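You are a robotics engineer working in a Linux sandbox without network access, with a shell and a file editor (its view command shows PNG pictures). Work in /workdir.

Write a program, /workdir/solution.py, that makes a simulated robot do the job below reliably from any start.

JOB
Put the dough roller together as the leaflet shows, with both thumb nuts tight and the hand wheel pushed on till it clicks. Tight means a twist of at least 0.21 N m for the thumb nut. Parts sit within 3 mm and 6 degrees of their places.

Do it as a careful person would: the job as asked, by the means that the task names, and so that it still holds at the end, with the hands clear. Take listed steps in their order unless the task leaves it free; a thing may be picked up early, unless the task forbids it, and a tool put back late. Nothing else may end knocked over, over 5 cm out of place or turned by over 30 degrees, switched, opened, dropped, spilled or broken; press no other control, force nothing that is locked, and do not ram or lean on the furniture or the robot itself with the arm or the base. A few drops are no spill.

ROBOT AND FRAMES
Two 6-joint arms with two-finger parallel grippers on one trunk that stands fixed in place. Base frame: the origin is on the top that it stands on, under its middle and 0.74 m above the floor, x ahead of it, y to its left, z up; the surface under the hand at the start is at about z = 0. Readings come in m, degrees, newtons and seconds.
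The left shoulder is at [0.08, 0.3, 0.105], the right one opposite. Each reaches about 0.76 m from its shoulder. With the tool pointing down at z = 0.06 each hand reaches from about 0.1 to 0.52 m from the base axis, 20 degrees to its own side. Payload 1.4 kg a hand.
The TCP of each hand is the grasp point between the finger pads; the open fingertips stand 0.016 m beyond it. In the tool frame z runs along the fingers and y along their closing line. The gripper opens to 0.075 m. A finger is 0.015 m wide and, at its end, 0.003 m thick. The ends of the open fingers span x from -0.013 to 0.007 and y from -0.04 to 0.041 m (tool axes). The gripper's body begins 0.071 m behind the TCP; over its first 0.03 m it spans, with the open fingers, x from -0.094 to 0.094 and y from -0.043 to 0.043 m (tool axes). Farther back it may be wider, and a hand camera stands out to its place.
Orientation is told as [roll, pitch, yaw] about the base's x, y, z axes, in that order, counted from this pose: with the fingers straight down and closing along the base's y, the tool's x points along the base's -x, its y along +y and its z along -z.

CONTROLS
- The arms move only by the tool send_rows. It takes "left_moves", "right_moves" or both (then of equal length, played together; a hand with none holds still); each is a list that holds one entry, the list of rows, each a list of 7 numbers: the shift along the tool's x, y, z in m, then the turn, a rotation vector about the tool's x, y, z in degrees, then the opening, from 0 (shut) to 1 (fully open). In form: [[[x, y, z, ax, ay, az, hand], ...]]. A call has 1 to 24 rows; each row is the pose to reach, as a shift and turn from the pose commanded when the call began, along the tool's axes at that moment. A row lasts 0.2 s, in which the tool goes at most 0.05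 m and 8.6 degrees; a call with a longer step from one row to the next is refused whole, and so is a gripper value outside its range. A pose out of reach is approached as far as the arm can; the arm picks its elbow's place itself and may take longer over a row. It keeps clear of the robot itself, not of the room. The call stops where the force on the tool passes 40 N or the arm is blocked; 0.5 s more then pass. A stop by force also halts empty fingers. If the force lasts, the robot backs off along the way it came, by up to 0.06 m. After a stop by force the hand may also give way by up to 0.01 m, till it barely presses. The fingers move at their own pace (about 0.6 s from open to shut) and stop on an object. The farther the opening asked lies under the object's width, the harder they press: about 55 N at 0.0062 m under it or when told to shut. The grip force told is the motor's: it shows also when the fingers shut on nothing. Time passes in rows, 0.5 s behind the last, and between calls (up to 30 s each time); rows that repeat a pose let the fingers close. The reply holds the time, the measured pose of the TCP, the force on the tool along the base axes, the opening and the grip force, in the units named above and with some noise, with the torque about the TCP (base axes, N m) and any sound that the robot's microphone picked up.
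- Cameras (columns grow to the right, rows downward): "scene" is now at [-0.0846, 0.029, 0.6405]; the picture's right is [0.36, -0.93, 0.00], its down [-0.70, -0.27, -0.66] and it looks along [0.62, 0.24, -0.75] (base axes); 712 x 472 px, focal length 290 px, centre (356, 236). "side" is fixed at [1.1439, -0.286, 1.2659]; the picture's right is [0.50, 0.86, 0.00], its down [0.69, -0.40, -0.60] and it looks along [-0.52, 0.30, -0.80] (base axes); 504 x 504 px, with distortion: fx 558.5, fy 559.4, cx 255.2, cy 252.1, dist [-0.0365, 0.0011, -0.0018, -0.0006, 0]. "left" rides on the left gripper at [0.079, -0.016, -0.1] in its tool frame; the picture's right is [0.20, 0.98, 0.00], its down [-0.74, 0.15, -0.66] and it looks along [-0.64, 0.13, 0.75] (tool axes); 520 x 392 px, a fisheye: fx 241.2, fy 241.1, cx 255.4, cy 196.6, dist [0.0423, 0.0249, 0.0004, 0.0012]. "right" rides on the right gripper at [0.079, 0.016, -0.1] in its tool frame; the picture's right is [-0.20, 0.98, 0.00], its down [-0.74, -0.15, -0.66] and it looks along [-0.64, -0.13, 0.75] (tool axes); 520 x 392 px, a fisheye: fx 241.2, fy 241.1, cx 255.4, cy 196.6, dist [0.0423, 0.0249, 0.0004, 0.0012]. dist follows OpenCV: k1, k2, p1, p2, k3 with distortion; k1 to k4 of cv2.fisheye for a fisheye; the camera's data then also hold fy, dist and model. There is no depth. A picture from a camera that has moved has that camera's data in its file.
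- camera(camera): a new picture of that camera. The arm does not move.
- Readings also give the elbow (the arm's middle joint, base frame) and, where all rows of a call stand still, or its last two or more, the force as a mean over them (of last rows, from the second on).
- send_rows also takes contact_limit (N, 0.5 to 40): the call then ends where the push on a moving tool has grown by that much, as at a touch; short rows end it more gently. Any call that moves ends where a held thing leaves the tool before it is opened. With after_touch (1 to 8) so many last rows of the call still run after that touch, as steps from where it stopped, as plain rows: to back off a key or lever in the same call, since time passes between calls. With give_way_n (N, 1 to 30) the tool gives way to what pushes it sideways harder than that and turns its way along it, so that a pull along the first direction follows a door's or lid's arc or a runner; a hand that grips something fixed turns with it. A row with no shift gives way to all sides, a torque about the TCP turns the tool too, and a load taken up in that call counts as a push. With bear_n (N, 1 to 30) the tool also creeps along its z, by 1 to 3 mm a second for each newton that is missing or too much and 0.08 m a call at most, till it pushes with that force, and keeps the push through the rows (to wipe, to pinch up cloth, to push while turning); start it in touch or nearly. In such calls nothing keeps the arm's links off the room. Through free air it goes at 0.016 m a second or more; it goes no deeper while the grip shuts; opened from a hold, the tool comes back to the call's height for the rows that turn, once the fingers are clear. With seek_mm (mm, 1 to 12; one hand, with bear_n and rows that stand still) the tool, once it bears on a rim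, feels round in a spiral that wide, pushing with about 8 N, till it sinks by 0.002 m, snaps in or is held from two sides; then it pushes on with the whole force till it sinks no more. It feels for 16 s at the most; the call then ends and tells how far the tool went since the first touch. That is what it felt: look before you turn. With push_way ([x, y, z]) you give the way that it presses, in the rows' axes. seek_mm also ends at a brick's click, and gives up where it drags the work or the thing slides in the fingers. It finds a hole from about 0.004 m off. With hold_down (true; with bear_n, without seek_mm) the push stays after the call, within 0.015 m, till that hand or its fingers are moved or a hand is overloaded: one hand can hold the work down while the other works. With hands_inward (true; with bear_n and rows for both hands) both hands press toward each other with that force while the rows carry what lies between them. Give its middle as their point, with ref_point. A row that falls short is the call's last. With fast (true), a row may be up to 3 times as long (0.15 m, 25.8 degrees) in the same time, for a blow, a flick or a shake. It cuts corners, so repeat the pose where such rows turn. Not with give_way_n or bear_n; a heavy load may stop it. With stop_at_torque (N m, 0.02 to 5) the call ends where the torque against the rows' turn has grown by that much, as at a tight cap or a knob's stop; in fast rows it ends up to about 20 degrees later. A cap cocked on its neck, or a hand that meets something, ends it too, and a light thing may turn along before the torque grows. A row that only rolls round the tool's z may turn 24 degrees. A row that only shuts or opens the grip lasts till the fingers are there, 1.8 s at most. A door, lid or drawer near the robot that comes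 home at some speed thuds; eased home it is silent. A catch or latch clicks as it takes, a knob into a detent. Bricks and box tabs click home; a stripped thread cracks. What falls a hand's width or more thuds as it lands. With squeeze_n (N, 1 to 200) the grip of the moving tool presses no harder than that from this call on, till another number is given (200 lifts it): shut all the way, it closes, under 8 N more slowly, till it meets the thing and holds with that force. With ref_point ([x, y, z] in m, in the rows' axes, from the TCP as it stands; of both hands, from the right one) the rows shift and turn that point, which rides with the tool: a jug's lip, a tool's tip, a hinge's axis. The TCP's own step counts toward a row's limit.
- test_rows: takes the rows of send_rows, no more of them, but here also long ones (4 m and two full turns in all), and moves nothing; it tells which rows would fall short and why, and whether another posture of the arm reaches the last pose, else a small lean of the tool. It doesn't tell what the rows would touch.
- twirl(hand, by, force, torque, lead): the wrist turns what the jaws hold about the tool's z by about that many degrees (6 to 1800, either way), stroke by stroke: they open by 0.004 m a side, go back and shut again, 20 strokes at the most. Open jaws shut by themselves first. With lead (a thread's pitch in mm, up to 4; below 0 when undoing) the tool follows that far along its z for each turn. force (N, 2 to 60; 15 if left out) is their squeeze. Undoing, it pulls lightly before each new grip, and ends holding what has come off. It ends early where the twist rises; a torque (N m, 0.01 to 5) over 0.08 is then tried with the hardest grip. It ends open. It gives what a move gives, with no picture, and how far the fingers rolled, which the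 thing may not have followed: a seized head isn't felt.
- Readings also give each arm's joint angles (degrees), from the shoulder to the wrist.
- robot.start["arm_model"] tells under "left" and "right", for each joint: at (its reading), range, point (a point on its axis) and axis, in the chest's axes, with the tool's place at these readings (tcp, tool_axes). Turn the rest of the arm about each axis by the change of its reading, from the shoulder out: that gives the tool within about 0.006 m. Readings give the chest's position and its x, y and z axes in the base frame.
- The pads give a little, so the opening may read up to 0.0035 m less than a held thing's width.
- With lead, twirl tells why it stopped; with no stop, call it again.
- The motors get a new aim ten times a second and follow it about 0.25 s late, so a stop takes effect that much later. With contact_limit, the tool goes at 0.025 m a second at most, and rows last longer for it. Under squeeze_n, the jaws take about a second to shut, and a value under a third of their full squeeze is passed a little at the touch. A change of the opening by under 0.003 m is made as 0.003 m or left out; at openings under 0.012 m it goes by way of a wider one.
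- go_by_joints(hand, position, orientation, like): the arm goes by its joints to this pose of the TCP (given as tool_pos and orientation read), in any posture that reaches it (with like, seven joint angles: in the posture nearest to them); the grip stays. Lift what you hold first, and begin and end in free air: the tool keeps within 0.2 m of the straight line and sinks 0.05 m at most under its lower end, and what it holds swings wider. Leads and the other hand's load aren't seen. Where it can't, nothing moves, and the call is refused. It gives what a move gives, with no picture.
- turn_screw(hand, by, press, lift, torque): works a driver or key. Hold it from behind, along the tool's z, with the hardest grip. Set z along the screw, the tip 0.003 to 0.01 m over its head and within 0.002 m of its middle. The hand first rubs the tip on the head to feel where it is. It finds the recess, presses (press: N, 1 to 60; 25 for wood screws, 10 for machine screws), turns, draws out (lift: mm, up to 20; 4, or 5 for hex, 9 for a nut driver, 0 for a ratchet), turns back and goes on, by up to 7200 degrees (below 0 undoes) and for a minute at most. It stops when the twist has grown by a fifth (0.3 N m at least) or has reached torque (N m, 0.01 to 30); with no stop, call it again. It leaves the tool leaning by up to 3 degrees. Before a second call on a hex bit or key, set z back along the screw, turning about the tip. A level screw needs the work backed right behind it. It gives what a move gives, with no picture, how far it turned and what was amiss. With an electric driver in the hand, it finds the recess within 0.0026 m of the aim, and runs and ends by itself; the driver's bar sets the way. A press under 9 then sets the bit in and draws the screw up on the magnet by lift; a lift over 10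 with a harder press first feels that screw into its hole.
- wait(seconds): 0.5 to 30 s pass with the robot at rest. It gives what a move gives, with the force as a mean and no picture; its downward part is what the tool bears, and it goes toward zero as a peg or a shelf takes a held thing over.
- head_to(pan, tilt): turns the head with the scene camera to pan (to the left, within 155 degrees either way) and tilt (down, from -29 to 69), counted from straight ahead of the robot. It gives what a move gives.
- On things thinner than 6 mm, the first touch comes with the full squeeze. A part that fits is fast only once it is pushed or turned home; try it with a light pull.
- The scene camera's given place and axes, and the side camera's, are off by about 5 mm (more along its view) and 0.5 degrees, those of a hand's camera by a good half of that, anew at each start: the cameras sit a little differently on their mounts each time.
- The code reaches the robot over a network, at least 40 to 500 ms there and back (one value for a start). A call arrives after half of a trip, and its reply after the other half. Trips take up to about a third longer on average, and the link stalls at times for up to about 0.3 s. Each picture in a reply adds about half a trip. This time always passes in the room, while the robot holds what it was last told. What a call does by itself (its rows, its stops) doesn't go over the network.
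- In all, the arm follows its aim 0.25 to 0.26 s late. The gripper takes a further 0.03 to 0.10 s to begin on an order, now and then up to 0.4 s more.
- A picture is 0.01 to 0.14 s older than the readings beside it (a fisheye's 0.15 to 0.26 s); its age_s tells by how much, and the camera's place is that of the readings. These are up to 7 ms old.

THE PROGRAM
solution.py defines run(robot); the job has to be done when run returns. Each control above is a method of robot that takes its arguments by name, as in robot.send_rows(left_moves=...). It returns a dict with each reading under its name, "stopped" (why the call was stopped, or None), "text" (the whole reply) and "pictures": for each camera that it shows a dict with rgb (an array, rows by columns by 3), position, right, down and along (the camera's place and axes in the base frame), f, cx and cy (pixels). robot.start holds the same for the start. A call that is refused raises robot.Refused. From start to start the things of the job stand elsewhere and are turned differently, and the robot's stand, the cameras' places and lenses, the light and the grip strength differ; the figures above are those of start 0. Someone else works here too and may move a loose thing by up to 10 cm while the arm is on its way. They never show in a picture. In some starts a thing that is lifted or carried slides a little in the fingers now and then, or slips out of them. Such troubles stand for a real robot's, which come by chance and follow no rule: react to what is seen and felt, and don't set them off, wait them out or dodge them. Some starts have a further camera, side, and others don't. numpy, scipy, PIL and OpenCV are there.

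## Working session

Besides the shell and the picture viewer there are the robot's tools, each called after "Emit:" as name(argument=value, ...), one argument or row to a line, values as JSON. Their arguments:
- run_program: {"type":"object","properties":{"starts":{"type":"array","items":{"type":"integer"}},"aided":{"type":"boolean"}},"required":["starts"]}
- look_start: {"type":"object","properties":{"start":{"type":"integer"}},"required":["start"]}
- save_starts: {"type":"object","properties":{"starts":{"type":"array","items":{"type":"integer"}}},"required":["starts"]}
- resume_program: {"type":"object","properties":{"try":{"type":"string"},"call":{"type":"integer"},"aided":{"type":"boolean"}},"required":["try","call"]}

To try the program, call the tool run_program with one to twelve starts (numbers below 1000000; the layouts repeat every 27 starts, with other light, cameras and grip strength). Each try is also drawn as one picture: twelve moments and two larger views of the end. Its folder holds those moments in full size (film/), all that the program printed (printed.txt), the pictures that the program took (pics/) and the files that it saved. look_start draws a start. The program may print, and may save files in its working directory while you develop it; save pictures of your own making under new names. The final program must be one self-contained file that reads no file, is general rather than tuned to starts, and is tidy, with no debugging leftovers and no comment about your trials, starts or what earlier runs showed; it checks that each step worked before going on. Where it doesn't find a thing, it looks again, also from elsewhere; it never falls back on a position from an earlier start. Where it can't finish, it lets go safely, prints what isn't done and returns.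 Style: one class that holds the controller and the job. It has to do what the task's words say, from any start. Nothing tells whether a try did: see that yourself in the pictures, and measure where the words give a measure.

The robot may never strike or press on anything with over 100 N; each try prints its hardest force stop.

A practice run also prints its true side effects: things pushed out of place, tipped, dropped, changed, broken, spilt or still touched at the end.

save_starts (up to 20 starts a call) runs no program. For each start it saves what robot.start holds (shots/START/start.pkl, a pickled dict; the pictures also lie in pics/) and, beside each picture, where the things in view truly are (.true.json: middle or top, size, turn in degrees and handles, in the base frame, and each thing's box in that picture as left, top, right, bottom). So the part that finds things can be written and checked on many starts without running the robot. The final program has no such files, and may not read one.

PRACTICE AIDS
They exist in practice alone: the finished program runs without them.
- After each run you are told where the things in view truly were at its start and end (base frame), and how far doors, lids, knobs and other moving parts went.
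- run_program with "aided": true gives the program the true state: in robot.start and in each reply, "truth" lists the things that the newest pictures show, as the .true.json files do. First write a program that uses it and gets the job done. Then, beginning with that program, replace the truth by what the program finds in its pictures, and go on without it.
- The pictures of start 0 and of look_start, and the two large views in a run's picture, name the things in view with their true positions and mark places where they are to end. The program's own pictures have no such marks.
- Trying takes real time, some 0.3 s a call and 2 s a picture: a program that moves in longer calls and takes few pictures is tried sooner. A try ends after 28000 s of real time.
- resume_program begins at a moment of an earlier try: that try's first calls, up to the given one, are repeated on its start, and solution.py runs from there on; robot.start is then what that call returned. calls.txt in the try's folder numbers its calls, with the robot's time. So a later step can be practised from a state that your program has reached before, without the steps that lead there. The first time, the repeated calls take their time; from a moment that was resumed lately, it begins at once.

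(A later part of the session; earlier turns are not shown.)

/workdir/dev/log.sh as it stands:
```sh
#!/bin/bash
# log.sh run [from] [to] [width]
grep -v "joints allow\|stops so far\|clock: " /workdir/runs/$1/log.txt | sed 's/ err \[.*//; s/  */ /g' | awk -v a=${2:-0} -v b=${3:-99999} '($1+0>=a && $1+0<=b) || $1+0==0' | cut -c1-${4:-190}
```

```bash
cd /workdir && dev/log.sh 032_start56 300 635 | cut -c1-200 | head -220
```

```text
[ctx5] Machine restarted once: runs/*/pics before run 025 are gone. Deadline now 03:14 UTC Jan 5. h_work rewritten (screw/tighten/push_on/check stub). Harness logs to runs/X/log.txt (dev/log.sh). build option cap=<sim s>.
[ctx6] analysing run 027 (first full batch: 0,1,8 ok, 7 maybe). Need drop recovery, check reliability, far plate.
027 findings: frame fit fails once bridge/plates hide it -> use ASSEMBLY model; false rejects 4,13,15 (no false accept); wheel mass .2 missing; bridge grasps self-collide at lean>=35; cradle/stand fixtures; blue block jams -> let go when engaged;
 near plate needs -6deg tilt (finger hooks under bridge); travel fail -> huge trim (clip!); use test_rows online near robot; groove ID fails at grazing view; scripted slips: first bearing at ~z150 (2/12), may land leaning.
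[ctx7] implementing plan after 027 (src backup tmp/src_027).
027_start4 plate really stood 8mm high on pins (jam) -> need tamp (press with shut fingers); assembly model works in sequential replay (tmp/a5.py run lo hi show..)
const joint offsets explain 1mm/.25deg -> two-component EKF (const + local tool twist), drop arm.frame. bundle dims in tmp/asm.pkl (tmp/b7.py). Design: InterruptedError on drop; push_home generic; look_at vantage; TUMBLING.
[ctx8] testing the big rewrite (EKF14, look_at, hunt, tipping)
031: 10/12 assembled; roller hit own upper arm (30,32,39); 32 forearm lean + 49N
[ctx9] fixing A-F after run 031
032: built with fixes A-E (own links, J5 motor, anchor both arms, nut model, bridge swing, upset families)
 301 sight left cap q 0.90 n 143 [-3.74 -0.41 -0.22 0.16 -0.11 0.03]
 301 confirm True cap True [305.31 -31.93 0.03] up [ 0. -0.01 1. ]
 302 trim False [-0.32 -1.42 2.42 -0.54 0.32 0.19] -> [-0.32 -1.42 2.42 -0.54 0.32 0.19]
 305 trim True [-1.62 -0.19 -3.39 0.2 0.55 -0.01] -> [-0.65 0.21 -1.21 0.11 0.21 0.05]
 307 picked True F [ 1. -1. -2.] w 24.8
 307 put_in
 307 route left 3 to [13. -4. 92. 79. -1. 5.]
 309 held q 0.81 n 163 [ 1.41 0.38 -0.07 -1.09 2.13 0.25]
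 309 sight left built q 0.79 n 892 [ 0. -0.01 -0.01 0. 0. -0. ]
 311 held q 0.74 n 146 [-0.38 -0.12 0.68 0.31 -2.54 -0.04]
 311 sight left built q 0.78 n 796 [ 0. 0. -0. -0. 0. 0.]
 313 trim True [-0.45 0.99 0.23 -0.02 2.35 0.57] -> [-0.26 0.35 0.23 -0.02 2.36 0.07]
 314 held q 0.78 n 152 [-0.62 0.12 0.74 -0.03 -3.17 -0.02]
 314 sight left built q 0.77 n 832 [ 0. 0. -0. -0. 0. 0.]
 317 trim True [-0.97 0.32 0.72 -0.7 5.48 0.1 ] -> [-0.69 -0.98 1.5 -1.13 5.11 0.07]
 318 held q 0.81 n 159 [-0.13 0.19 0.05 -0.29 -0.16 0.05]
 318 sight left built q 0.79 n 915 [ 0. -0. 0. 0. -0. -0.]
 320 trim True [-0.63 -1.55 1.38 -1.44 5.2 -0.12] -> [ 0.34 0.13 4. -0.91 4.37 -0.02]
 320 let_down from [-1.18 -0.35 22.78 1.25 -5.71 0.02]
 322 held q 0.81 n 134 [ 0.49 -0.13 -0.71 0.24 0.24 -0.28]
 322 sight left built q 0.80 n 1097 [ 0. -0. -0. 0. -0. -0.]
 322 let_down True at [ 0.15 -0.14 6.84 -0.12 -1.9 0.28] F [ 0. 0. -0.] w 24.8
 322 let_go
 326 put True
 327 sight left built q 0.80 n 1072 [ 0. -0. -0. -0. 0. -0.]
 327 inspect cap q [0.89 0.87 0.42 0.49 0.53] n 151 [-0.22 0.31 0.54 0.33 0.45 -0.12]
 327 check True
 327 ===== cap [ 0. -116. 117.3] clock 805.8 real 1571
 327 chose merit -0.5 reach 0.0 in 0.1 s
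 327 pick left cap at [307.5 -36.97 -3.64] yaw 21 merit -0.55 z [ 0.34 0. -0.94] up [ 0.01 -0.01 1. ] stop None
 327 route left 2 to [-56. 32. 75. 69. 19. -72.]
 329 sight left cap q 0.08 n 31 None
 329 confirm False cap True [307.5 -36.97 -3.64] up [ 0.01 -0.01 1. ]
 329 picked False F [ 0. -3. 1.] w 40.9
 329 HUNT cap [307.5 -36.97 -3.64]
 329 look_at cap [307.5 -36.97 0. ]
 329 route left 2 to [-71. 26. 90. 45. 23. 82.]
 332 look_at cap [307.5 -36.97 0. ]
 332 route left 3 to [100. 20. 62. 80. 0. 0.]
 334 route right 2 to [ 30. 11. 105. 41. 11. 63.]
 337 known wheel(427,-73) plate(610,-45) nut(616,136) nut(513,89) bridg(126,714) plate(322,45) beari(197,-89)
 337 chose merit -3.0 reach -1.0 in 0.6 s
 337 pick left cap at [214.96 -97.34 8.17] yaw -93 merit -2.98 z [-0. -0.59 -0.81] up [0.33 0.91 0.23] stop (array([ 0.16, -0.1 ]), array([0., 0., 1.]))
 337 route right 2 to [-100. 20. 62. 80. 0. 0.]
 339 route left 2 to [-72. 6. 118. 18. 20. -51.]
 342 sight left cap q 0.34 n 73 None
 342 confirm False cap True [214.96 -97.34 8.17] up [0.33 0.91 0.23]
 342 picked False F [-0. -2. -1.] w 57.0
 342 HUNT cap [214.96 -97.34 8.17]
 342 look_at cap [214.96 -97.34 0. ]
 342 route left 2 to [ -57. 4. 134. -4. -1. -106.]
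 344 known wheel(427,-73) plate(610,-45) nut(616,136) nut(513,89) bridg(126,714) plate(322,45) beari(203,-87)
 344 chose merit -2.0 reach 0.0 in 0.7 s
 344 pick right cap at [203.05 -87.33 23.8 ] yaw -170 merit -1.99 z [-0.16 0. 0.99] up [-0.01 -0.02 -1. ] stop (array([0.16, 0.14]), array([-0., 0., -1.]))
 344 route left 3 to [100. 20. 62. 80. 0. 0.]
 346 route right 1 to [ 52. -1. 117. 62. -11. 72.]
 349 sight right cap q 0.91 n 175 [-2.41 2.1 -0.35 -0.21 0.3 0.47]
 349 confirm True cap True [200.64 -85.24 23.46] up [-0. -0.03 -1. ]
 350 trim False [-0.42 -0.97 0.43 -0.16 0.19 0.15] -> [-0.42 -0.97 0.43 -0.16 0.19 0.15]
 351 trim False [-0.16 -2.19 0.38 -0.32 0.03 0.03] -> [-0.16 -2.19 0.38 -0.32 0.03 0.03]
 353 picked True F [ 0. 1. -1.] w 25.1
 353 put_down
 353 route right 2 to [ 78. 43. 61. 68. 4. -34.]
 356 held q 0.85 n 154 [-0.19 -0.27 0.03 -0.36 0.08 -0.16]
 358 let_go
 361 chose merit -0.5 reach 0.0 in 0.2 s
 361 pick right cap at [159.26 141.84 20. ] yaw 0 merit -0.49 z [-0.71 0. 0.71] up [-0. 0. -1.] stop (array([ 0.36, -0.23]), array([1., 0., 0.]))
 361 route right 1 to [ 69. 17. 107. 20. 28. -33.]
 363 sight right cap q 0.80 n 176 [-0.52 2.24 0.39 0.31 0.56 -0.26]
 363 confirm True cap True [158.74 144.07 20.39] up [-0.01 0.01 -1. ]
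 364 trim False [ 1.78 -0.46 -1.31 -0.2 -0.08 -0.23] -> [ 1.78 -0.46 -1.31 -0.2 -0.08 -0.23]
 365 trim False [ 1.76 -0.44 -0.86 0.02 -0.07 -0.1 ] -> [ 1.76 -0.44 -0.86 0.02 -0.07 -0.1 ]
 367 picked True F [ 0. 1. -1.] w 25.1
 367 put_down
 367 route right 2 to [-11. 35. 94. 78. 35. 47.]
 370 held q 0.89 n 162 [-0.72 -0.11 0.12 -0.33 0.7 -0.34]
 372 let_go
 375 look_at cap [ 363.9 -227.13 20.18]
 375 route right 2 to [-2. 14. 98. 54. 21. 31.]
 377 sight right cap q 0.84 n 143 [ 0.3 -1.99 -0.13 -0.31 1.41 0.37]
 377 confirm True bearing True [ 364.2 -229.12 20.05] up [ 1. -0.02 0. ]
 377 chose merit -0.6 reach 0.0 in 0.4 s
 377 pick right cap at [ 356.43 -210.7 20.13] yaw -69 merit -0.62 z [ 0.71 0. -0.71] up [-1. -0.02 -0. ] stop (array([ 0.32, -0.18]), array([0., 0., 1.]))
 377 route right 2 to [-11. 35. 92. 82. 35. 48.]
 379 sight right cap q 0.78 n 136 [-1.21 1.53 -0.06 3.89 1.97 -1.34]
 379 confirm True cap True [ 355.23 -209.17 20.07] up [-1. -0.03 -0.08]
 379 picked False F [-2. 1. -1.] w 41.5
 379 chose merit -1.9 reach -0.0 in 0.5 s
 379 pick right cap at [ 355.23 -209.17 20.07] yaw -70 merit -1.87 z [ 0.99 -0. -0.16] up [-1. -0.03 -0.08] stop (array([0.16, 0.15]), array([-1., 0., 0.]))
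 379 route right 2 to [ 15. 10. 103. 69. 12. -96.]
 382 sight right cap q 0.84 n 173 [ 2.65 -2.2 -0.04 -3.59 -1.78 1.17]
 382 confirm True cap True [ 357.88 -211.36 20.03] up [-1. -0.03 -0.01]
 383 trim False [ 0.12 -0.43 1.2 -0.24 0.07 0.08] -> [ 0.12 -0.43 1.2 -0.24 0.07 0.08]
 384 trim False [-0.93 -0.21 -0.11 -0.02 0.05 0.07] -> [-0.93 -0.21 -0.11 -0.02 0.05 0.07]
 386 picked True F [ 1. 0. -1.] w 25.1
 386 put_down
 386 route right 2 to [ 77. 43. 58. 69. 1. -12.]
 388 held q 0.89 n 167 [-0.08 -0.36 -0.62 0.06 0.21 0.3 ]
 390 let_go
 393 chose merit -0.4 reach -0.0 in 0.1 s
 393 pick right cap at [158.33 150.4 20.18] yaw -90 merit -0.37 z [ 0.59 -0. -0.81] up [-1. 0. 0.] stop (array([ 0.36, -0.22]), array([0., 0., 1.]))
 393 route right 3 to [ 73. 7. 124. -4. 12. -10.]
 395 sight right cap q 0.81 n 181 [ 1.56 1.08 0.43 0.3 -0.07 -1.55]
 395 confirm True cap True [159.88 151.47 20.61] up [-1. 0. -0.01]
 396 trim False [-0.19 0.61 -0.61 0. -0.02 0.02] -> [-0.19 0.61 -0.61 0. -0.02 0.02]
 397 trim False [ 0.13 -0.62 -1.13 -0.1 -0.02 -0.08] -> [ 0.13 -0.62 -1.13 -0.1 -0.02 -0.08]
 399 picked True F [ 0. 0. -2.] w 25.1
 399 put_down
 399 route right 3 to [ 40. 21. 111. 59. -35. -68.]
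 402 held q 0.84 n 111 [-0.74 -0.26 1.49 -0.17 0.48 0.15]
 404 let_go
 407 look_at cap [ 362.5 -222.68 -0.22]
 407 route right 2 to [ 31. -11. 128. 37. -2. -89.]
 409 sight right cap q 0.79 n 153 [-0.41 -0.77 -0.01 -0.58 0.7 0.27]
 409 confirm True bearing True [ 362.09 -223.45 -0.23] up [ 0. -0.02 1. ]
 409 chose merit -0.9 reach -0.0 in 1.0 s
 409 pick right cap at [ 362.34 -223.25 19.77] yaw 147 merit -0.88 z [-0.71 0. 0.71] up [-0. -0.02 -1. ] stop (array([ 0.33, -0.19]), array([1., 0., 0.]))
 409 route right 2 to [ 31. 14. 108. 67. -46. 102.]
 412 sight right cap q 0.69 n 167 [-2.47 -0.94 -0.37 4.48 2.68 -1.2 ]
 412 confirm True cap True [ 359.87 -224.18 19.4 ] up [ 0.09 -0.03 -1. ]
 413 trim False [-0.84 0.29 -0.44 -0.04 -0.08 -0.19] -> [-0.84 0.29 -0.44 -0.04 -0.08 -0.19]
 414 trim False [-0.77 -0.02 -0.54 -0.09 0.06 -0.02] -> [-0.77 -0.02 -0.54 -0.09 0.06 -0.02]
 416 picked True F [ 1. 1. -2.] w 25.1
 416 put_down
 416 route right 3 to [ 0. 38. 91. 85. 30. 36.]
 419 held q 0.90 n 167 [-0.3 -0.07 -2.56 0.4 -5.4 -0.01]
 421 let_go
 424 look_at cap [ 328.08 -187.25 20.18]
 424 route right 2 to [-100. 20. 62. 80. 0. 0.]
 426 route left 2 to [-51. 56. 32. 69. -5. -79.]
 429 sight left cap q 0.83 n 141 [ 9.48 0. 0.11 -1.22 0.52 8. ]
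 429 confirm True bearing True [ 337.56 -187.25 20.29] up [ 1. -0.02 -0.01]
 429 chose merit -2.1 reach -0.0 in 2.5 s
 429 pick left cap at [ 321.59 -175.21 20.15] yaw -38 merit -2.11 z [0.89 0. 0.45] up [-1. -0.02 0.01] stop (array([0.16, 0.15]), array([-1., 0., 0.]))
 429 route left 1 to [-62. 60. 26. 70. 9. -20.]
 431 sight left cap q 0.87 n 188 [-1.37 0.01 0.19 0.5 -1.59 1.34]
 431 confirm True cap True [ 320.22 -175.21 20.33] up [-1. 0. 0.02]
 434 trim True [ 0.9 -3.18 10.7 -1.43 -0.28 -0.12] -> [-0.55 1.2 1.59 0.14 0.38 -0.12]
 435 trim False [ 0.08 0.13 1.39 -0.25 0.05 0.04] -> [ 0.08 0.13 1.39 -0.25 0.05 0.04]
 437 picked True F [-5. 11. -5.] w 25.4
 437 put_down
 437 route left 1 to [-48. -29. 142. 49. -19. 42.]
 439 held q 0.85 n 130 [-1.07 0.21 -0.96 1.1 -0.7 0.04]
 441 let_go
 444 chose merit -0.4 reach -0.0 in 0.1 s
 444 pick right cap at [160.85 148.48 20.18] yaw -90 merit -0.37 z [ 0.59 -0. -0.81] up [-1. 0. 0.] stop (array([ 0.36, -0.22]), array([0., 0., 1.]))
 444 route left 3 to [100. 20. 62. 80. 0. 0.]
 446 route right 2 to [ 72. 7. 125. -5. 13. -11.]
 449 sight right cap q 0.69 n 152 [ 0.32 3.11 0.31 0.01 -0.41 -2.22]
 449 confirm True cap True [161.17 151.59 20.49] up [-1. 0.01 -0. ]
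 451 trim True [ 0.57 2.86 2.27 0.44 -0.06 0.08] -> [-0.13 0.2 -0.61 -0.36 -0.05 0.18]
 452 trim False [-0.24 1.36 0.62 0.14 -0.11 0.2 ] -> [-0.24 1.36 0.62 0.14 -0.11 0.2 ]
 454 picked True F [ 1. 0. -2.] w 25.4
 454 put_down
 454 route right 3 to [ 40. 21. 111. 60. -35. -68.]
 457 held q 0.86 n 106 [-1.07 -0.21 2.96 0. -0.13 0.08]
 459 let_go
 462 look_at cap [ 361.7 -221.63 -0.22]
 462 route right 2 to [ -4. 6. 106. 67. -1. 86.]
 465 sight right cap q 0.84 n 131 [-4.98 1.83 -0.21 0.27 0.55 -0.06]
 465 confirm True bearing True [ 356.73 -219.8 -0.43] up [-0.01 -0.01 1. ]
 465 chose merit -0.8 reach -0.0 in 1.3 s
 465 pick right cap at [ 356.92 -219.9 19.57] yaw 15 merit -0.83 z [-0.71 0. 0.71] up [ 0.01 -0.01 -1. ] stop (array([ 0.33, -0.19]), array([1., 0., 0.]))
 465 route right 2 to [ 32. 13. 109. 68. -45. 104.]
 467 sight right cap q 0.69 n 139 [ 2.65 -2.96 -0.24 3.72 3.01 0.16]
 467 confirm True cap True [ 359.57 -222.86 19.33] up [ 0.09 -0.03 -1. ]
 468 trim False [-0.77 0.04 -0.84 -0.12 0.13 0.03] -> [-0.77 0.04 -0.84 -0.12 0.13 0.03]
 469 trim False [ 0.61 0.36 -0.65 -0.06 -0. 0.07] -> [ 0.61 0.36 -0.65 -0.06 -0. 0.07]
 471 picked True F [ 0. 1. -0.] w 25.1
 471 put_down
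 471 route right 3 to [ 0. 38. 91. 85. 30. 36.]
 474 held q 0.92 n 184 [-1.19 -0.18 -2.19 0.33 -5.39 -0.05]
 476 let_go
 479 look_at cap [ 328.09 -185.98 20.18]
 479 route right 2 to [ 33. 23. 86. 72. -26. 4.]
 481 sight right cap q 0.86 n 168 [ 7.57 -4.3 0.27 -1.49 1.34 3.05]
 481 confirm True bearing True [ 335.66 -190.28 20.45] up [ 1. -0.03 -0. ]
 481 chose merit -2.1 reach -0.0 in 0.6 s
 481 pick left cap at [ 320.78 -176.91 20.43] yaw -44 merit -2.07 z [0.89 0. 0.45] up [-1. -0.03 0. ] stop (array([0.16, 0.15]), array([-1., 0., 0.]))
 481 route right 1 to [-100. 20. 62. 80. 0. 0.]
 482 route left 2 to [-61. 60. 26. 70. 6. -15.]
 485 sight left cap q 0.83 n 168 [ 1.39 4.74 -0.56 0.24 -1.43 -0.3 ]
 485 confirm True cap True [ 322.18 -172.17 19.87] up [-1. -0.02 0.02]
 486 trim False [ 1.52 0.54 5.19 -0.48 -0.25 0.29] -> [ 1.52 0.54 5.19 -0.48 -0.25 0.29]
 489 trim True [ 0.7 -0.06 3.39 -0.26 -0.04 -0.02] -> [ 1.44 0.71 -0.34 -0.03 0.43 -0.01]
 491 picked True F [-5. 10. -5.] w 25.1
 491 put_down
 491 route left 1 to [-47. -30. 142. 49. -19. 42.]
 493 held q 0.78 n 116 [-3.86 0.11 -1.27 0.31 -1.29 -0.31]
 495 let_go
 498 chose merit -0.4 reach -0.0 in 0.1 s
 498 pick right cap at [159.63 148.56 20.18] yaw -90 merit -0.37 z [ 0.59 -0. -0.81] up [-1. 0. 0.] stop (array([ 0.36, -0.22]), array([0., 0., 1.]))
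 498 route left 3 to [100. 20. 62. 80. 0. 0.]
 500 route right 2 to [ 72. 6. 125. -5. 13. -11.]
 503 sight right cap q 0.78 n 173 [ 0.15 2.69 0.24 -0.05 -0.14 -1.71]
 503 confirm True cap True [159.78 151.25 20.42] up [-1. 0. 0.]
 504 trim False [ 0.29 1.27 1.46 0.25 -0.12 0. ] -> [ 0.29 1.27 1.46 0.25 -0.12 0. ]
 505 trim False [-0.04 1.78 1.46 0.45 -0.06 0.08] -> [-0.04 1.78 1.46 0.45 -0.06 0.08]
 507 picked True F [ 1. 1. -2.] w 25.4
 507 put_down
 507 route right 3 to [ 40. 21. 111. 60. -35. -69.]
 510 held q 0.90 n 107 [-1.27 0. 1.6 -0.82 0.55 -0.24]
 512 let_go
 515 look_at cap [ 362.09 -220.97 -0.22]
 515 route right 1 to [-100. 20. 62. 80. 0. 0.]
 517 route left 2 to [-72. 66. 30. 45. 27. 83.]
 521 sight left cap q 0.86 n 163 [ 0.35 -1.19 0.27 -1.67 -0.12 0.2 ]
 521 confirm True bearing True [ 362.44 -222.16 0.05] up [ 0.03 -0.01 1. ]
 521 chose merit -0.9 reach -0.0 in 2.5 s
 521 pick right cap at [ 362.4 -221.57 20.04] yaw -104 merit -0.88 z [-0.71 0. 0.71] up [-0.03 -0.01 -1. ] stop (array([ 0.33, -0.19]), array([1., 0., 0.]))
 521 route left 2 to [100. 20. 62. 80. 0. 0.]
 524 route right 1 to [ 32. 14. 107. 68. -46. 103.]
 526 sight right cap q 0.79 n 172 [-2.16 -1.83 0.11 -0.41 1.05 0.23]
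 526 confirm True cap True [ 360.24 -223.41 20.15] up [-0.03 -0.03 -1. ]
 527 trim False [ 0.25 -1.33 1.22 -0.11 -0.17 -0.16] -> [ 0.25 -1.33 1.22 -0.11 -0.17 -0.16]
 528 trim False [ 0.03 0.03 0.69 0.16 -0.04 0.14] -> [ 0.03 0.03 0.69 0.16 -0.04 0.14]
 530 picked True F [-0. -0. -2.] w 25.1
 530 put_down
 530 route right 3 to [ 0. 38. 91. 85. 30. 36.]
 533 held q 0.87 n 156 [ 0.13 -0.11 -1.18 -0.54 0.81 -0.29]
```

```bash
cd /workdir && cat src/g_job.py
```

```text
    # ------------------------------------------------------------ finding the parts

    def open_table(self, P, nearest=0.07):
        """Which places may hold a further loose part."""
        free = room_for(P[:, None] * [1, 1, 0] + (0.012 if self.upset else 0.004) * Z, 0.0, self.obstacles()) > 0
        reach = np.min([norm((P - arm_base(arm.side))[:, :2], axis=1) for arm in self.arms], 0)
        for shape, T in self.fixtures:
            if shape is SHAPES["leaflet"]:
                free &= (apply(inv(T), P)[:, 0] < 0) | (np.abs(apply(inv(T), P)[:, 1]) > 0.212)
        return free & (reach > nearest) & (reach < 0.8)

    def free_places(self):
        return self.places[self.open_table(self.places, 0.18)]

    def forget(self, thing):
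        self.things = [t for t in self.things if t is not thing]

    def lose(self, thing):
        """Forgets a part that may have fallen over."""
        self.forget(thing)
        self.upset.add(family_of(thing.kind))

    def missing(self, family):
        return sum(len(seats) for kind, seats in STEPS if kind in family) - sum(t.kind in family for t in self.things + self.fitted)

    def identify(self, view, family, T):
        """Which of two look-alikes stands at a pose, and which way round. The kind is None if the view doesn't tell."""
        if len(family) == 1 or abs(T[2, 2]) < 0.7:
            return family[0], T
        across = np.linspace(-1, 1, 21)[:, None, None]
        if family == ROLLERS:
            gear = 0.021 * (np.sin(across) * X + np.cos(across) * Z) + 0.1385 * Y
            ends = [read(view, T @ turn, gear) for turn in HALF_TURN]
            dark = [end.tints[BLACK] - end.colour[:, 0].mean() / 200 if end.seen else -0.3 for end in ends]
            if abs(dark[0] - dark[1]) < 0.15:
                return None, T
            T = T @ HALF_TURN[np.argmax(dark)]
            line = read(view, T, 0.013 * across * X + np.outer([-0.144, -0.148, -0.152], Y))
        else:
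            T = T if T[2, 2] > 0 else T @ FLIPS[family[0]]
            line = read(view, T, 0.0095 * across * X + np.outer([-0.004, 0, 0.004], Y) + 0.02 * Z)
        colour, close = line.colour / (line.colour[:, 0].mean() + 25), norm((T - view.pose)[:3, 3]) < 0.25 and family != ROLLERS
        striped = norm(np.ptp(colour, axis=0)) > 0.25 and norm(np.diff(colour, 2, axis=0), axis=1).max() > 0.08 * close
        wanted = [kind for kind in family if kind in ROLLERS and self.missing([kind]) > 0]
        return family[1 - striped] if line.seen else wanted[0] if len(wanted) == 1 else None, T

    def survey(self, view, centre=(0.3, 0.1), radius=0.7):
        """Adds the loose parts that this view shows and that aren't known yet."""
        for shape, T in self.fixtures[:1]:
            for solid in shape.solids[1:]:
                hide(view, apply(inv(view.pose) @ T, solid.mid + solid.half * list(product((-1, 1), repeat=3))), 1)
        for family in FAMILIES:
            if self.missing(family) <= 0:
                continue
            fallen = family in self.upset
            for found in (spot_fallen if fallen else spot)(view, family[0], np.array(centre), radius, len(family) * 2 + 2, self.open_table):
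                sight = (view.pose - found.pose)[:3, 3]
                close = norm(sight) < 0.24 and unit(sight)[2] > 0.7
                taken = room_for(apply(found.pose, SHAPES[family[0]].P[::10])[None], 0.0, self.obstacles())[0] < 0.002 - 0.01 * fallen
                known = not close and any(kind in family and norm(place - found.pose[:3, 3]) < 0.025 for kind, place in self.mistaken)
                if self.missing(family) > 0 and not taken and not known and found.quality > 0.65 and found.colour > 0.5:
                    kind, T = self.identify(view, family, found.pose)
                    if kind:
                        T = T if fallen else planar(*T[:2, 3], yaw_of(T)) @ RESTS[kind]
                        self.things.append(Record(kind=kind, pose=T, home=T if fallen else None, sure=close or kind not in BLOCKS))

    def find_leaflet(self, view):
        if all(shape is not SHAPES["leaflet"] for shape, _ in self.fixtures):
            for found in spot(view, "leaflet", apply(self.frame, [0.15, 0.15, 0]), 0.15, 4):
                T = inv(self.frame) @ found.pose
                if found.quality > 0.63 and abs(yaw_of(T)) < 0.25 and T[0, 3] > 0.1:
                    self.fixtures.append((SHAPES["leaflet"], found.pose))
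                    return

    def find_tins(self, view):
        for T in spot_tins(view, np.arange(0.15, 0.85, 0.008), np.arange(-0.75, -0.1, 0.008)):
            if all(shape is not SHAPES["tin"] or norm((T - known)[:3, 3]) > 0.05 for shape, known in self.fixtures):
                self.fixtures.append((SHAPES["tin"], T))

    def search(self, kinds):
        """Looks about, with the head and then with the hands, till all loose parts of these kinds are known."""
        left, right = self.arms
        for pan, heading in ((-35, 145), (15, 145), (35, -80)):
            if self.missing(kinds) > 0:
                self.travel(right, rad([-130, 20, 62, 80, 0, 0]))
                self.travel(left, rad([heading, 45, 25, 80, 0, 0]))
                view = self.scene_view(self.look_round(pan, 55))
                self.find_leaflet(view)
                self.find_tins(view)
                self.survey(view)
        for arm, heading in ((left, -40), (right, 20), (left, 45), (right, 65), (left, -85), (left, 0), (left, 85), (right, -10)):
            if self.missing(kinds) > 0:
                self.travel(arm, self.parked(arm, heading * arm.side))
                self.survey(self.look(arm))

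    def hunt(self, thing):
        """Looks from close by for a part that is no longer where it was."""
        thing.pose = shift(-thing.pose[2, 3] * Z) @ thing.pose
        for _ in range(3):
            if self.missing(family_of(thing.kind)) > 0:
                self.survey(self.look(self.look_at(thing)), thing.pose[:3, 3], 0.22)

    def confirm(self, arm, thing):
        """Finds a loose part anew with a hand's camera; it may have been moved, or mistaken."""
        view, shape, level = self.look(arm), SHAPES[thing.kind], np.kron(np.eye(2), thing.pose[:3, :3].T)
        tilt = 0.04 / shape.extent.max()
        seen = self.sight(arm, view, shape, thing.pose, level @ variance(7, 7, 1, tilt, tilt, 5) @ level.T, 0.65 if thing.kind in BLOCKS else 0.58)
        self.forget(thing)
        if seen is None:
            self.mistaken.append((thing.kind, thing.pose[:3, 3]))
            return False
        thing.pose = seen
        if not thing.sure:
            kind, T = self.identify(view, family_of(thing.kind), seen)
            if kind:
                thing.kind, thing.pose, thing.sure = kind, T, True
        self.things.append(thing)
        return True

    # ------------------------------------------------------------ planning

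    def ease(self, arm, tools):
        """How well each tool pose suits the arm: 0 at best, less where it has failed, -inf if it can't be reached."""
        q = self.posture(arm, tools)
        slack = np.minimum(q - LOW, HIGH - q).min(-1)
        return np.where(slack > rad(2), -1.5 * ramp(slack, rad(11), rad(2)) ** 2 - 3 * likeness(tools, arm.failed), -np.inf)

    def merit(self, arm, tools, width, thing, grace=0.0):
        """The same, with the room round the hand."""
        merit = self.ease(arm, tools)
        able = np.isfinite(merit)
        if able.any():
            room = self.room(arm, self.posture(arm, tools[able]), np.broadcast_to(width, able.shape)[able], thing) + grace
            merit[able] += np.where(room > -TOUCH, -2 * ramp(room, 0.01, TOUCH) ** 2 - 3 * ramp(room, TOUCH, -TOUCH), -np.inf)
        return merit

    def taking(self, arm, thing, how, T, skews=((0, 0),)):
        """For each grasp of a part that stands at T: its merit, the tool's pose in the part's frame, and the opening."""
        tips, shape, ways = shift(apply(how.grasps, TIP[None])[:, 0]), SHAPES[thing.kind], []
        for skew, tilt in skews:
            tools = tips @ pose(rot(rad(skew) * T[2, :3]) @ rot(rad(tilt) * X)) @ inv(tips) @ how.grasps
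            gape = np.minimum(how.width + 0.016 + 0.0004 * abs(skew), FULL_OPENING)
            merit = sum(self.merit(arm, shift(rise * Z) @ T @ tools, gape, thing) for rise in (0, HOVER)) / 2
            ways.append((merit - np.hypot(skew, 1.5 * tilt) / 15, tools, gape))
        merit, tools, gapes = map(np.array, zip(*ways))
        best, hand = (merit.argmax(0), np.arange(len(tips))), hand_balls(arm.side, how.width + 0.016)
        clash = room_for(apply(how.grasps, hand[..., :3]), hand[..., 3], [(shape, np.eye(4))]) < 0.004
        blind = ramp(self.outlook(arm, shift(HOVER * Z) @ T @ tools[best], apply(T, tips[0, :3, 3]), thing), 0.6, -1)
        return Record(merit=np.where(clash, -np.inf, merit.max(0) - 1.5 * blind), tools=tools[best], gapes=gapes[best])

    def release(self, arm, thing, seats, grasps, width):
        """How far short of its seat a part has to be let go with these grasps, and the merit of that."""
        how = HANDLING[thing.kind]
        falls = np.arange(0, how.fall + 1e-6, 0.003)
        merit = np.array([self.merit(arm, self.frame @ shift(fall * how.way) @ seats @ grasps, width + 0.004, thing) - 25 * fall
                          for fall in falls])
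        return falls[merit.argmax(0)], merit.max(0)

    def giving(self, arm, thing, seat):
        """For each grasp, the best way round to put the part in, and its merit."""
        how = HANDLING[thing.kind]
        seats = seat @ how.turns
        above = self.frame @ shift((how.above - 0.01) * how.way) @ seats[:, None] @ how.grasps
        merit = self.ease(arm, above) - how.turn_cost[:, None]
        turn, grasp = np.nonzero(merit >= np.maximum(np.sort(merit, 0)[-min(4, len(seats))], -99))
        merit[:] = -np.inf
        if len(turn):
            merit[turn, grasp] = (self.merit(arm, above[turn, grasp], how.width[grasp], thing) - how.turn_cost[turn]
                                  + self.release(arm, thing, seats[turn], how.grasps[grasp], how.width[grasp])[1])
        stretch = max(norm((apply(self.frame, seat[:3, 3]) - arm_base(arm.side))[:2]) - 0.49, 0)
        return seats[merit.argmax(0)], merit.max(0) - how.cost - stretch * (50 if thing.kind == "nut" else 15)

    def moving(self, thing, righting):
        """A plan to lay a part down at a roomy place: as it lies, or a quarter turn nearer to upright."""
        how, lies, gives = TIPPING.get(thing.kind, HANDLING[thing.kind]), lie_of(thing), []
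        if righting:
            lies = LIES[thing.kind][1:] if thing.pose[2, 2] < -0.5 else LIES[thing.kind][0]
        P = self.free_places()
        room = room_for(P[:, None], 0.0, self.obstacles(thing), 0.12)
        for arm in self.arms:
            place = P[np.argmax(room - 0.4 * np.abs(norm(P - arm_base(arm.side), axis=1) - 0.3))]
            stops = (shift(place) @ HEADINGS[:, None] @ lies).reshape(-1, 4, 4)
            merit = self.merit(arm, stops[:, None] @ how.grasps, how.width + 0.016, thing)
            if righting:
                merit += merit[:, how.grasps[:, 2, 2] < -0.6].max(1, keepdims=True)
            gives.append((stops[merit.argmax(0)], merit.max(0) - how.cost / 4))
        return Record(**vars(self.plan(thing, how, gives)) | {"last": False})

    def reach(self, thing):
        """The merit of the best grasp of a part."""
        how = HANDLING[thing.kind] if lie_of(thing)[2, 2] > 0.5 else TIPPING[thing.kind]
        return max((self.taking(arm, thing, how, thing.pose, how.skews).merit - how.cost / 4).max() for arm in self.arms)

    def clearing(self, thing, reach):
        """A plan to move away a neighbour that makes a part hard to reach, if there is one."""
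        for other in sorted(self.things, key=lambda t: norm((t.pose - thing.pose)[:3, 3]))[1:4]:
            self.forget(other)
            gain = self.reach(thing) - max(reach, -6)
            self.things.append(other)
            if gain > 1 and other.kind not in STANDS:
                plan = self.moving(other, False)
                if plan.merit > max(reach, -6):
                    return plan

    def plan(self, thing, how, gives):
        """The best way to take a part: straight to its goal, or first to a place on the table from where it can be."""
        takes = [self.taking(arm, thing, how, thing.pose) for arm in self.arms]
        if max((take.merit - how.cost / 4).max() for take in takes) < -1.5:
            takes = [self.taking(arm, thing, how, thing.pose, how.skews) for arm in self.arms]

        def choose(merits, bonus=0.0, stop=None):
            k, n = np.unravel_index(np.argmax(merits), np.shape(merits))
            return Record(merit=np.max(merits) + bonus, arm=self.arms[k], thing=thing, grasp=how.grasps[n], width=how.width[n],
                          tool=takes[k].tools[n], gape=takes[k].gapes[n], goal=gives[k][0][n] if stop is None else stop,
                          last=stop is None, reach=max((take.merit - how.cost / 4).max() for take in takes))

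        best = choose([take.merit + give for take, (_, give) in zip(takes, gives)])
        if best.merit > max(give.max() for _, give in gives) - 1.5 or thing.kind == "wheel":
            return best
        headings = HEADINGS[:8] if how is HANDLING[thing.kind] and thing.kind in PERIODS else HEADINGS
        stops = (shift(self.free_places()[:, None]) @ headings).reshape(-1, 4, 4) @ lie_of(thing)
        P = SHAPES[thing.kind].P
        room = room_for(apply(stops, P[::len(P) // 40]), 0.0, self.obstacles(thing), 0.04)
        stops, room = stops[room > 0.025], room[room > 0.025]

        def rated(merits):
            return np.array([[self.ease(arm, stops @ how.grasps[n]) + merit[n] for n in np.argsort(-merit)[:12]]
                             for arm, merit in zip(self.arms, merits)]).max((0, 1))

        firsts, seconds = [take.merit - how.cost / 4 for take in takes], [give for _, give in gives]
        rough = rated(firsts) + rated(seconds) + 20 * room - norm(stops[:, :3, 3] - self.frame[:3, 3] + 0.15 * X, axis=1)
        for stop in stops[np.argsort(-rough)[:12 * np.isfinite(rough).any()]]:
            there = np.array([self.taking(arm, thing, how, stop).merit for arm in self.arms])
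            plan = choose(there + firsts, (there + seconds).max() - 1.5, stop)
            best = plan if plan.merit > best.merit + 0.1 else best
        return best

    def slides(self, thing):
        """A part can be pushed by a side, and the bridge swung by an end. Gives the part's path, tool poses and the opening."""
        for face, slant in product(range(0, 360, 90), (0, 25, -25)):
            inward, way = turned(Z, [face, face + slant])[:, :3, 0]
            ray = 0.008 * Z - np.outer(np.arange(0, 0.15, 0.001), inward)
            beside = ray[np.argmax(distance(SHAPES[thing.kind], apply(inv(lie_of(thing)), ray)) > 0.017)]
            yield shift(np.outer([0.02, 0.04, 0.065], way)), holds([1e3 * beside], range(0, 360, 30), (0, 20, 40), 0, (0, 20, -20))[0], NARROW
        for end, angle in product(HALF_TURN, (-10, 10)) if thing.kind == "bridge" else ():
            pivot = end @ shift(-CHEEK / 1e3 * Y)
            yield pivot @ turned(Z, angle * np.arange(1, 4)) @ inv(pivot), end @ BRIDGE_END, 0.04

    def shoves(self, thing):
        """Ways to slide a part to a better place: merit, arm, opening, and the tool's first and last pose in the part's frame."""
        lie = lie_of(thing)
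        how, ground = HANDLING[thing.kind] if lie[2, 2] > 0.5 else TIPPING[thing.kind], thing.pose @ inv(lie)
        for path, grasps, gape in self.slides(thing):
            places = ground @ path @ lie
            if room_for(apply(places, SHAPES[thing.kind].P[::10]), 0.0, self.obstacles(thing)).min() < 0.004:
                continue
            reach = min(norm(places[-1, :3, 3] - arm_base(arm.side)) for arm in self.arms)
            gain = max(-4, *(self.taking(arm, thing, how, places[-1]).merit.max() for arm in self.arms)) - 20 * abs(reach - 0.35)
            slant = np.abs(unit(path[-1, :2, 3])).min()
            tools = ground @ np.array([shift(HOVER * Z), np.eye(4), path[-1]])[:, None] @ grasps
            for arm in self.arms:
                merit = self.merit(arm, tools, gape, thing).min(0) + 2 * (tools[1, :, :3, 2] @ -Z)
                yield merit.max() + gain - slant, arm, gape, *inv(thing.pose) @ tools[1:, merit.argmax()]
```

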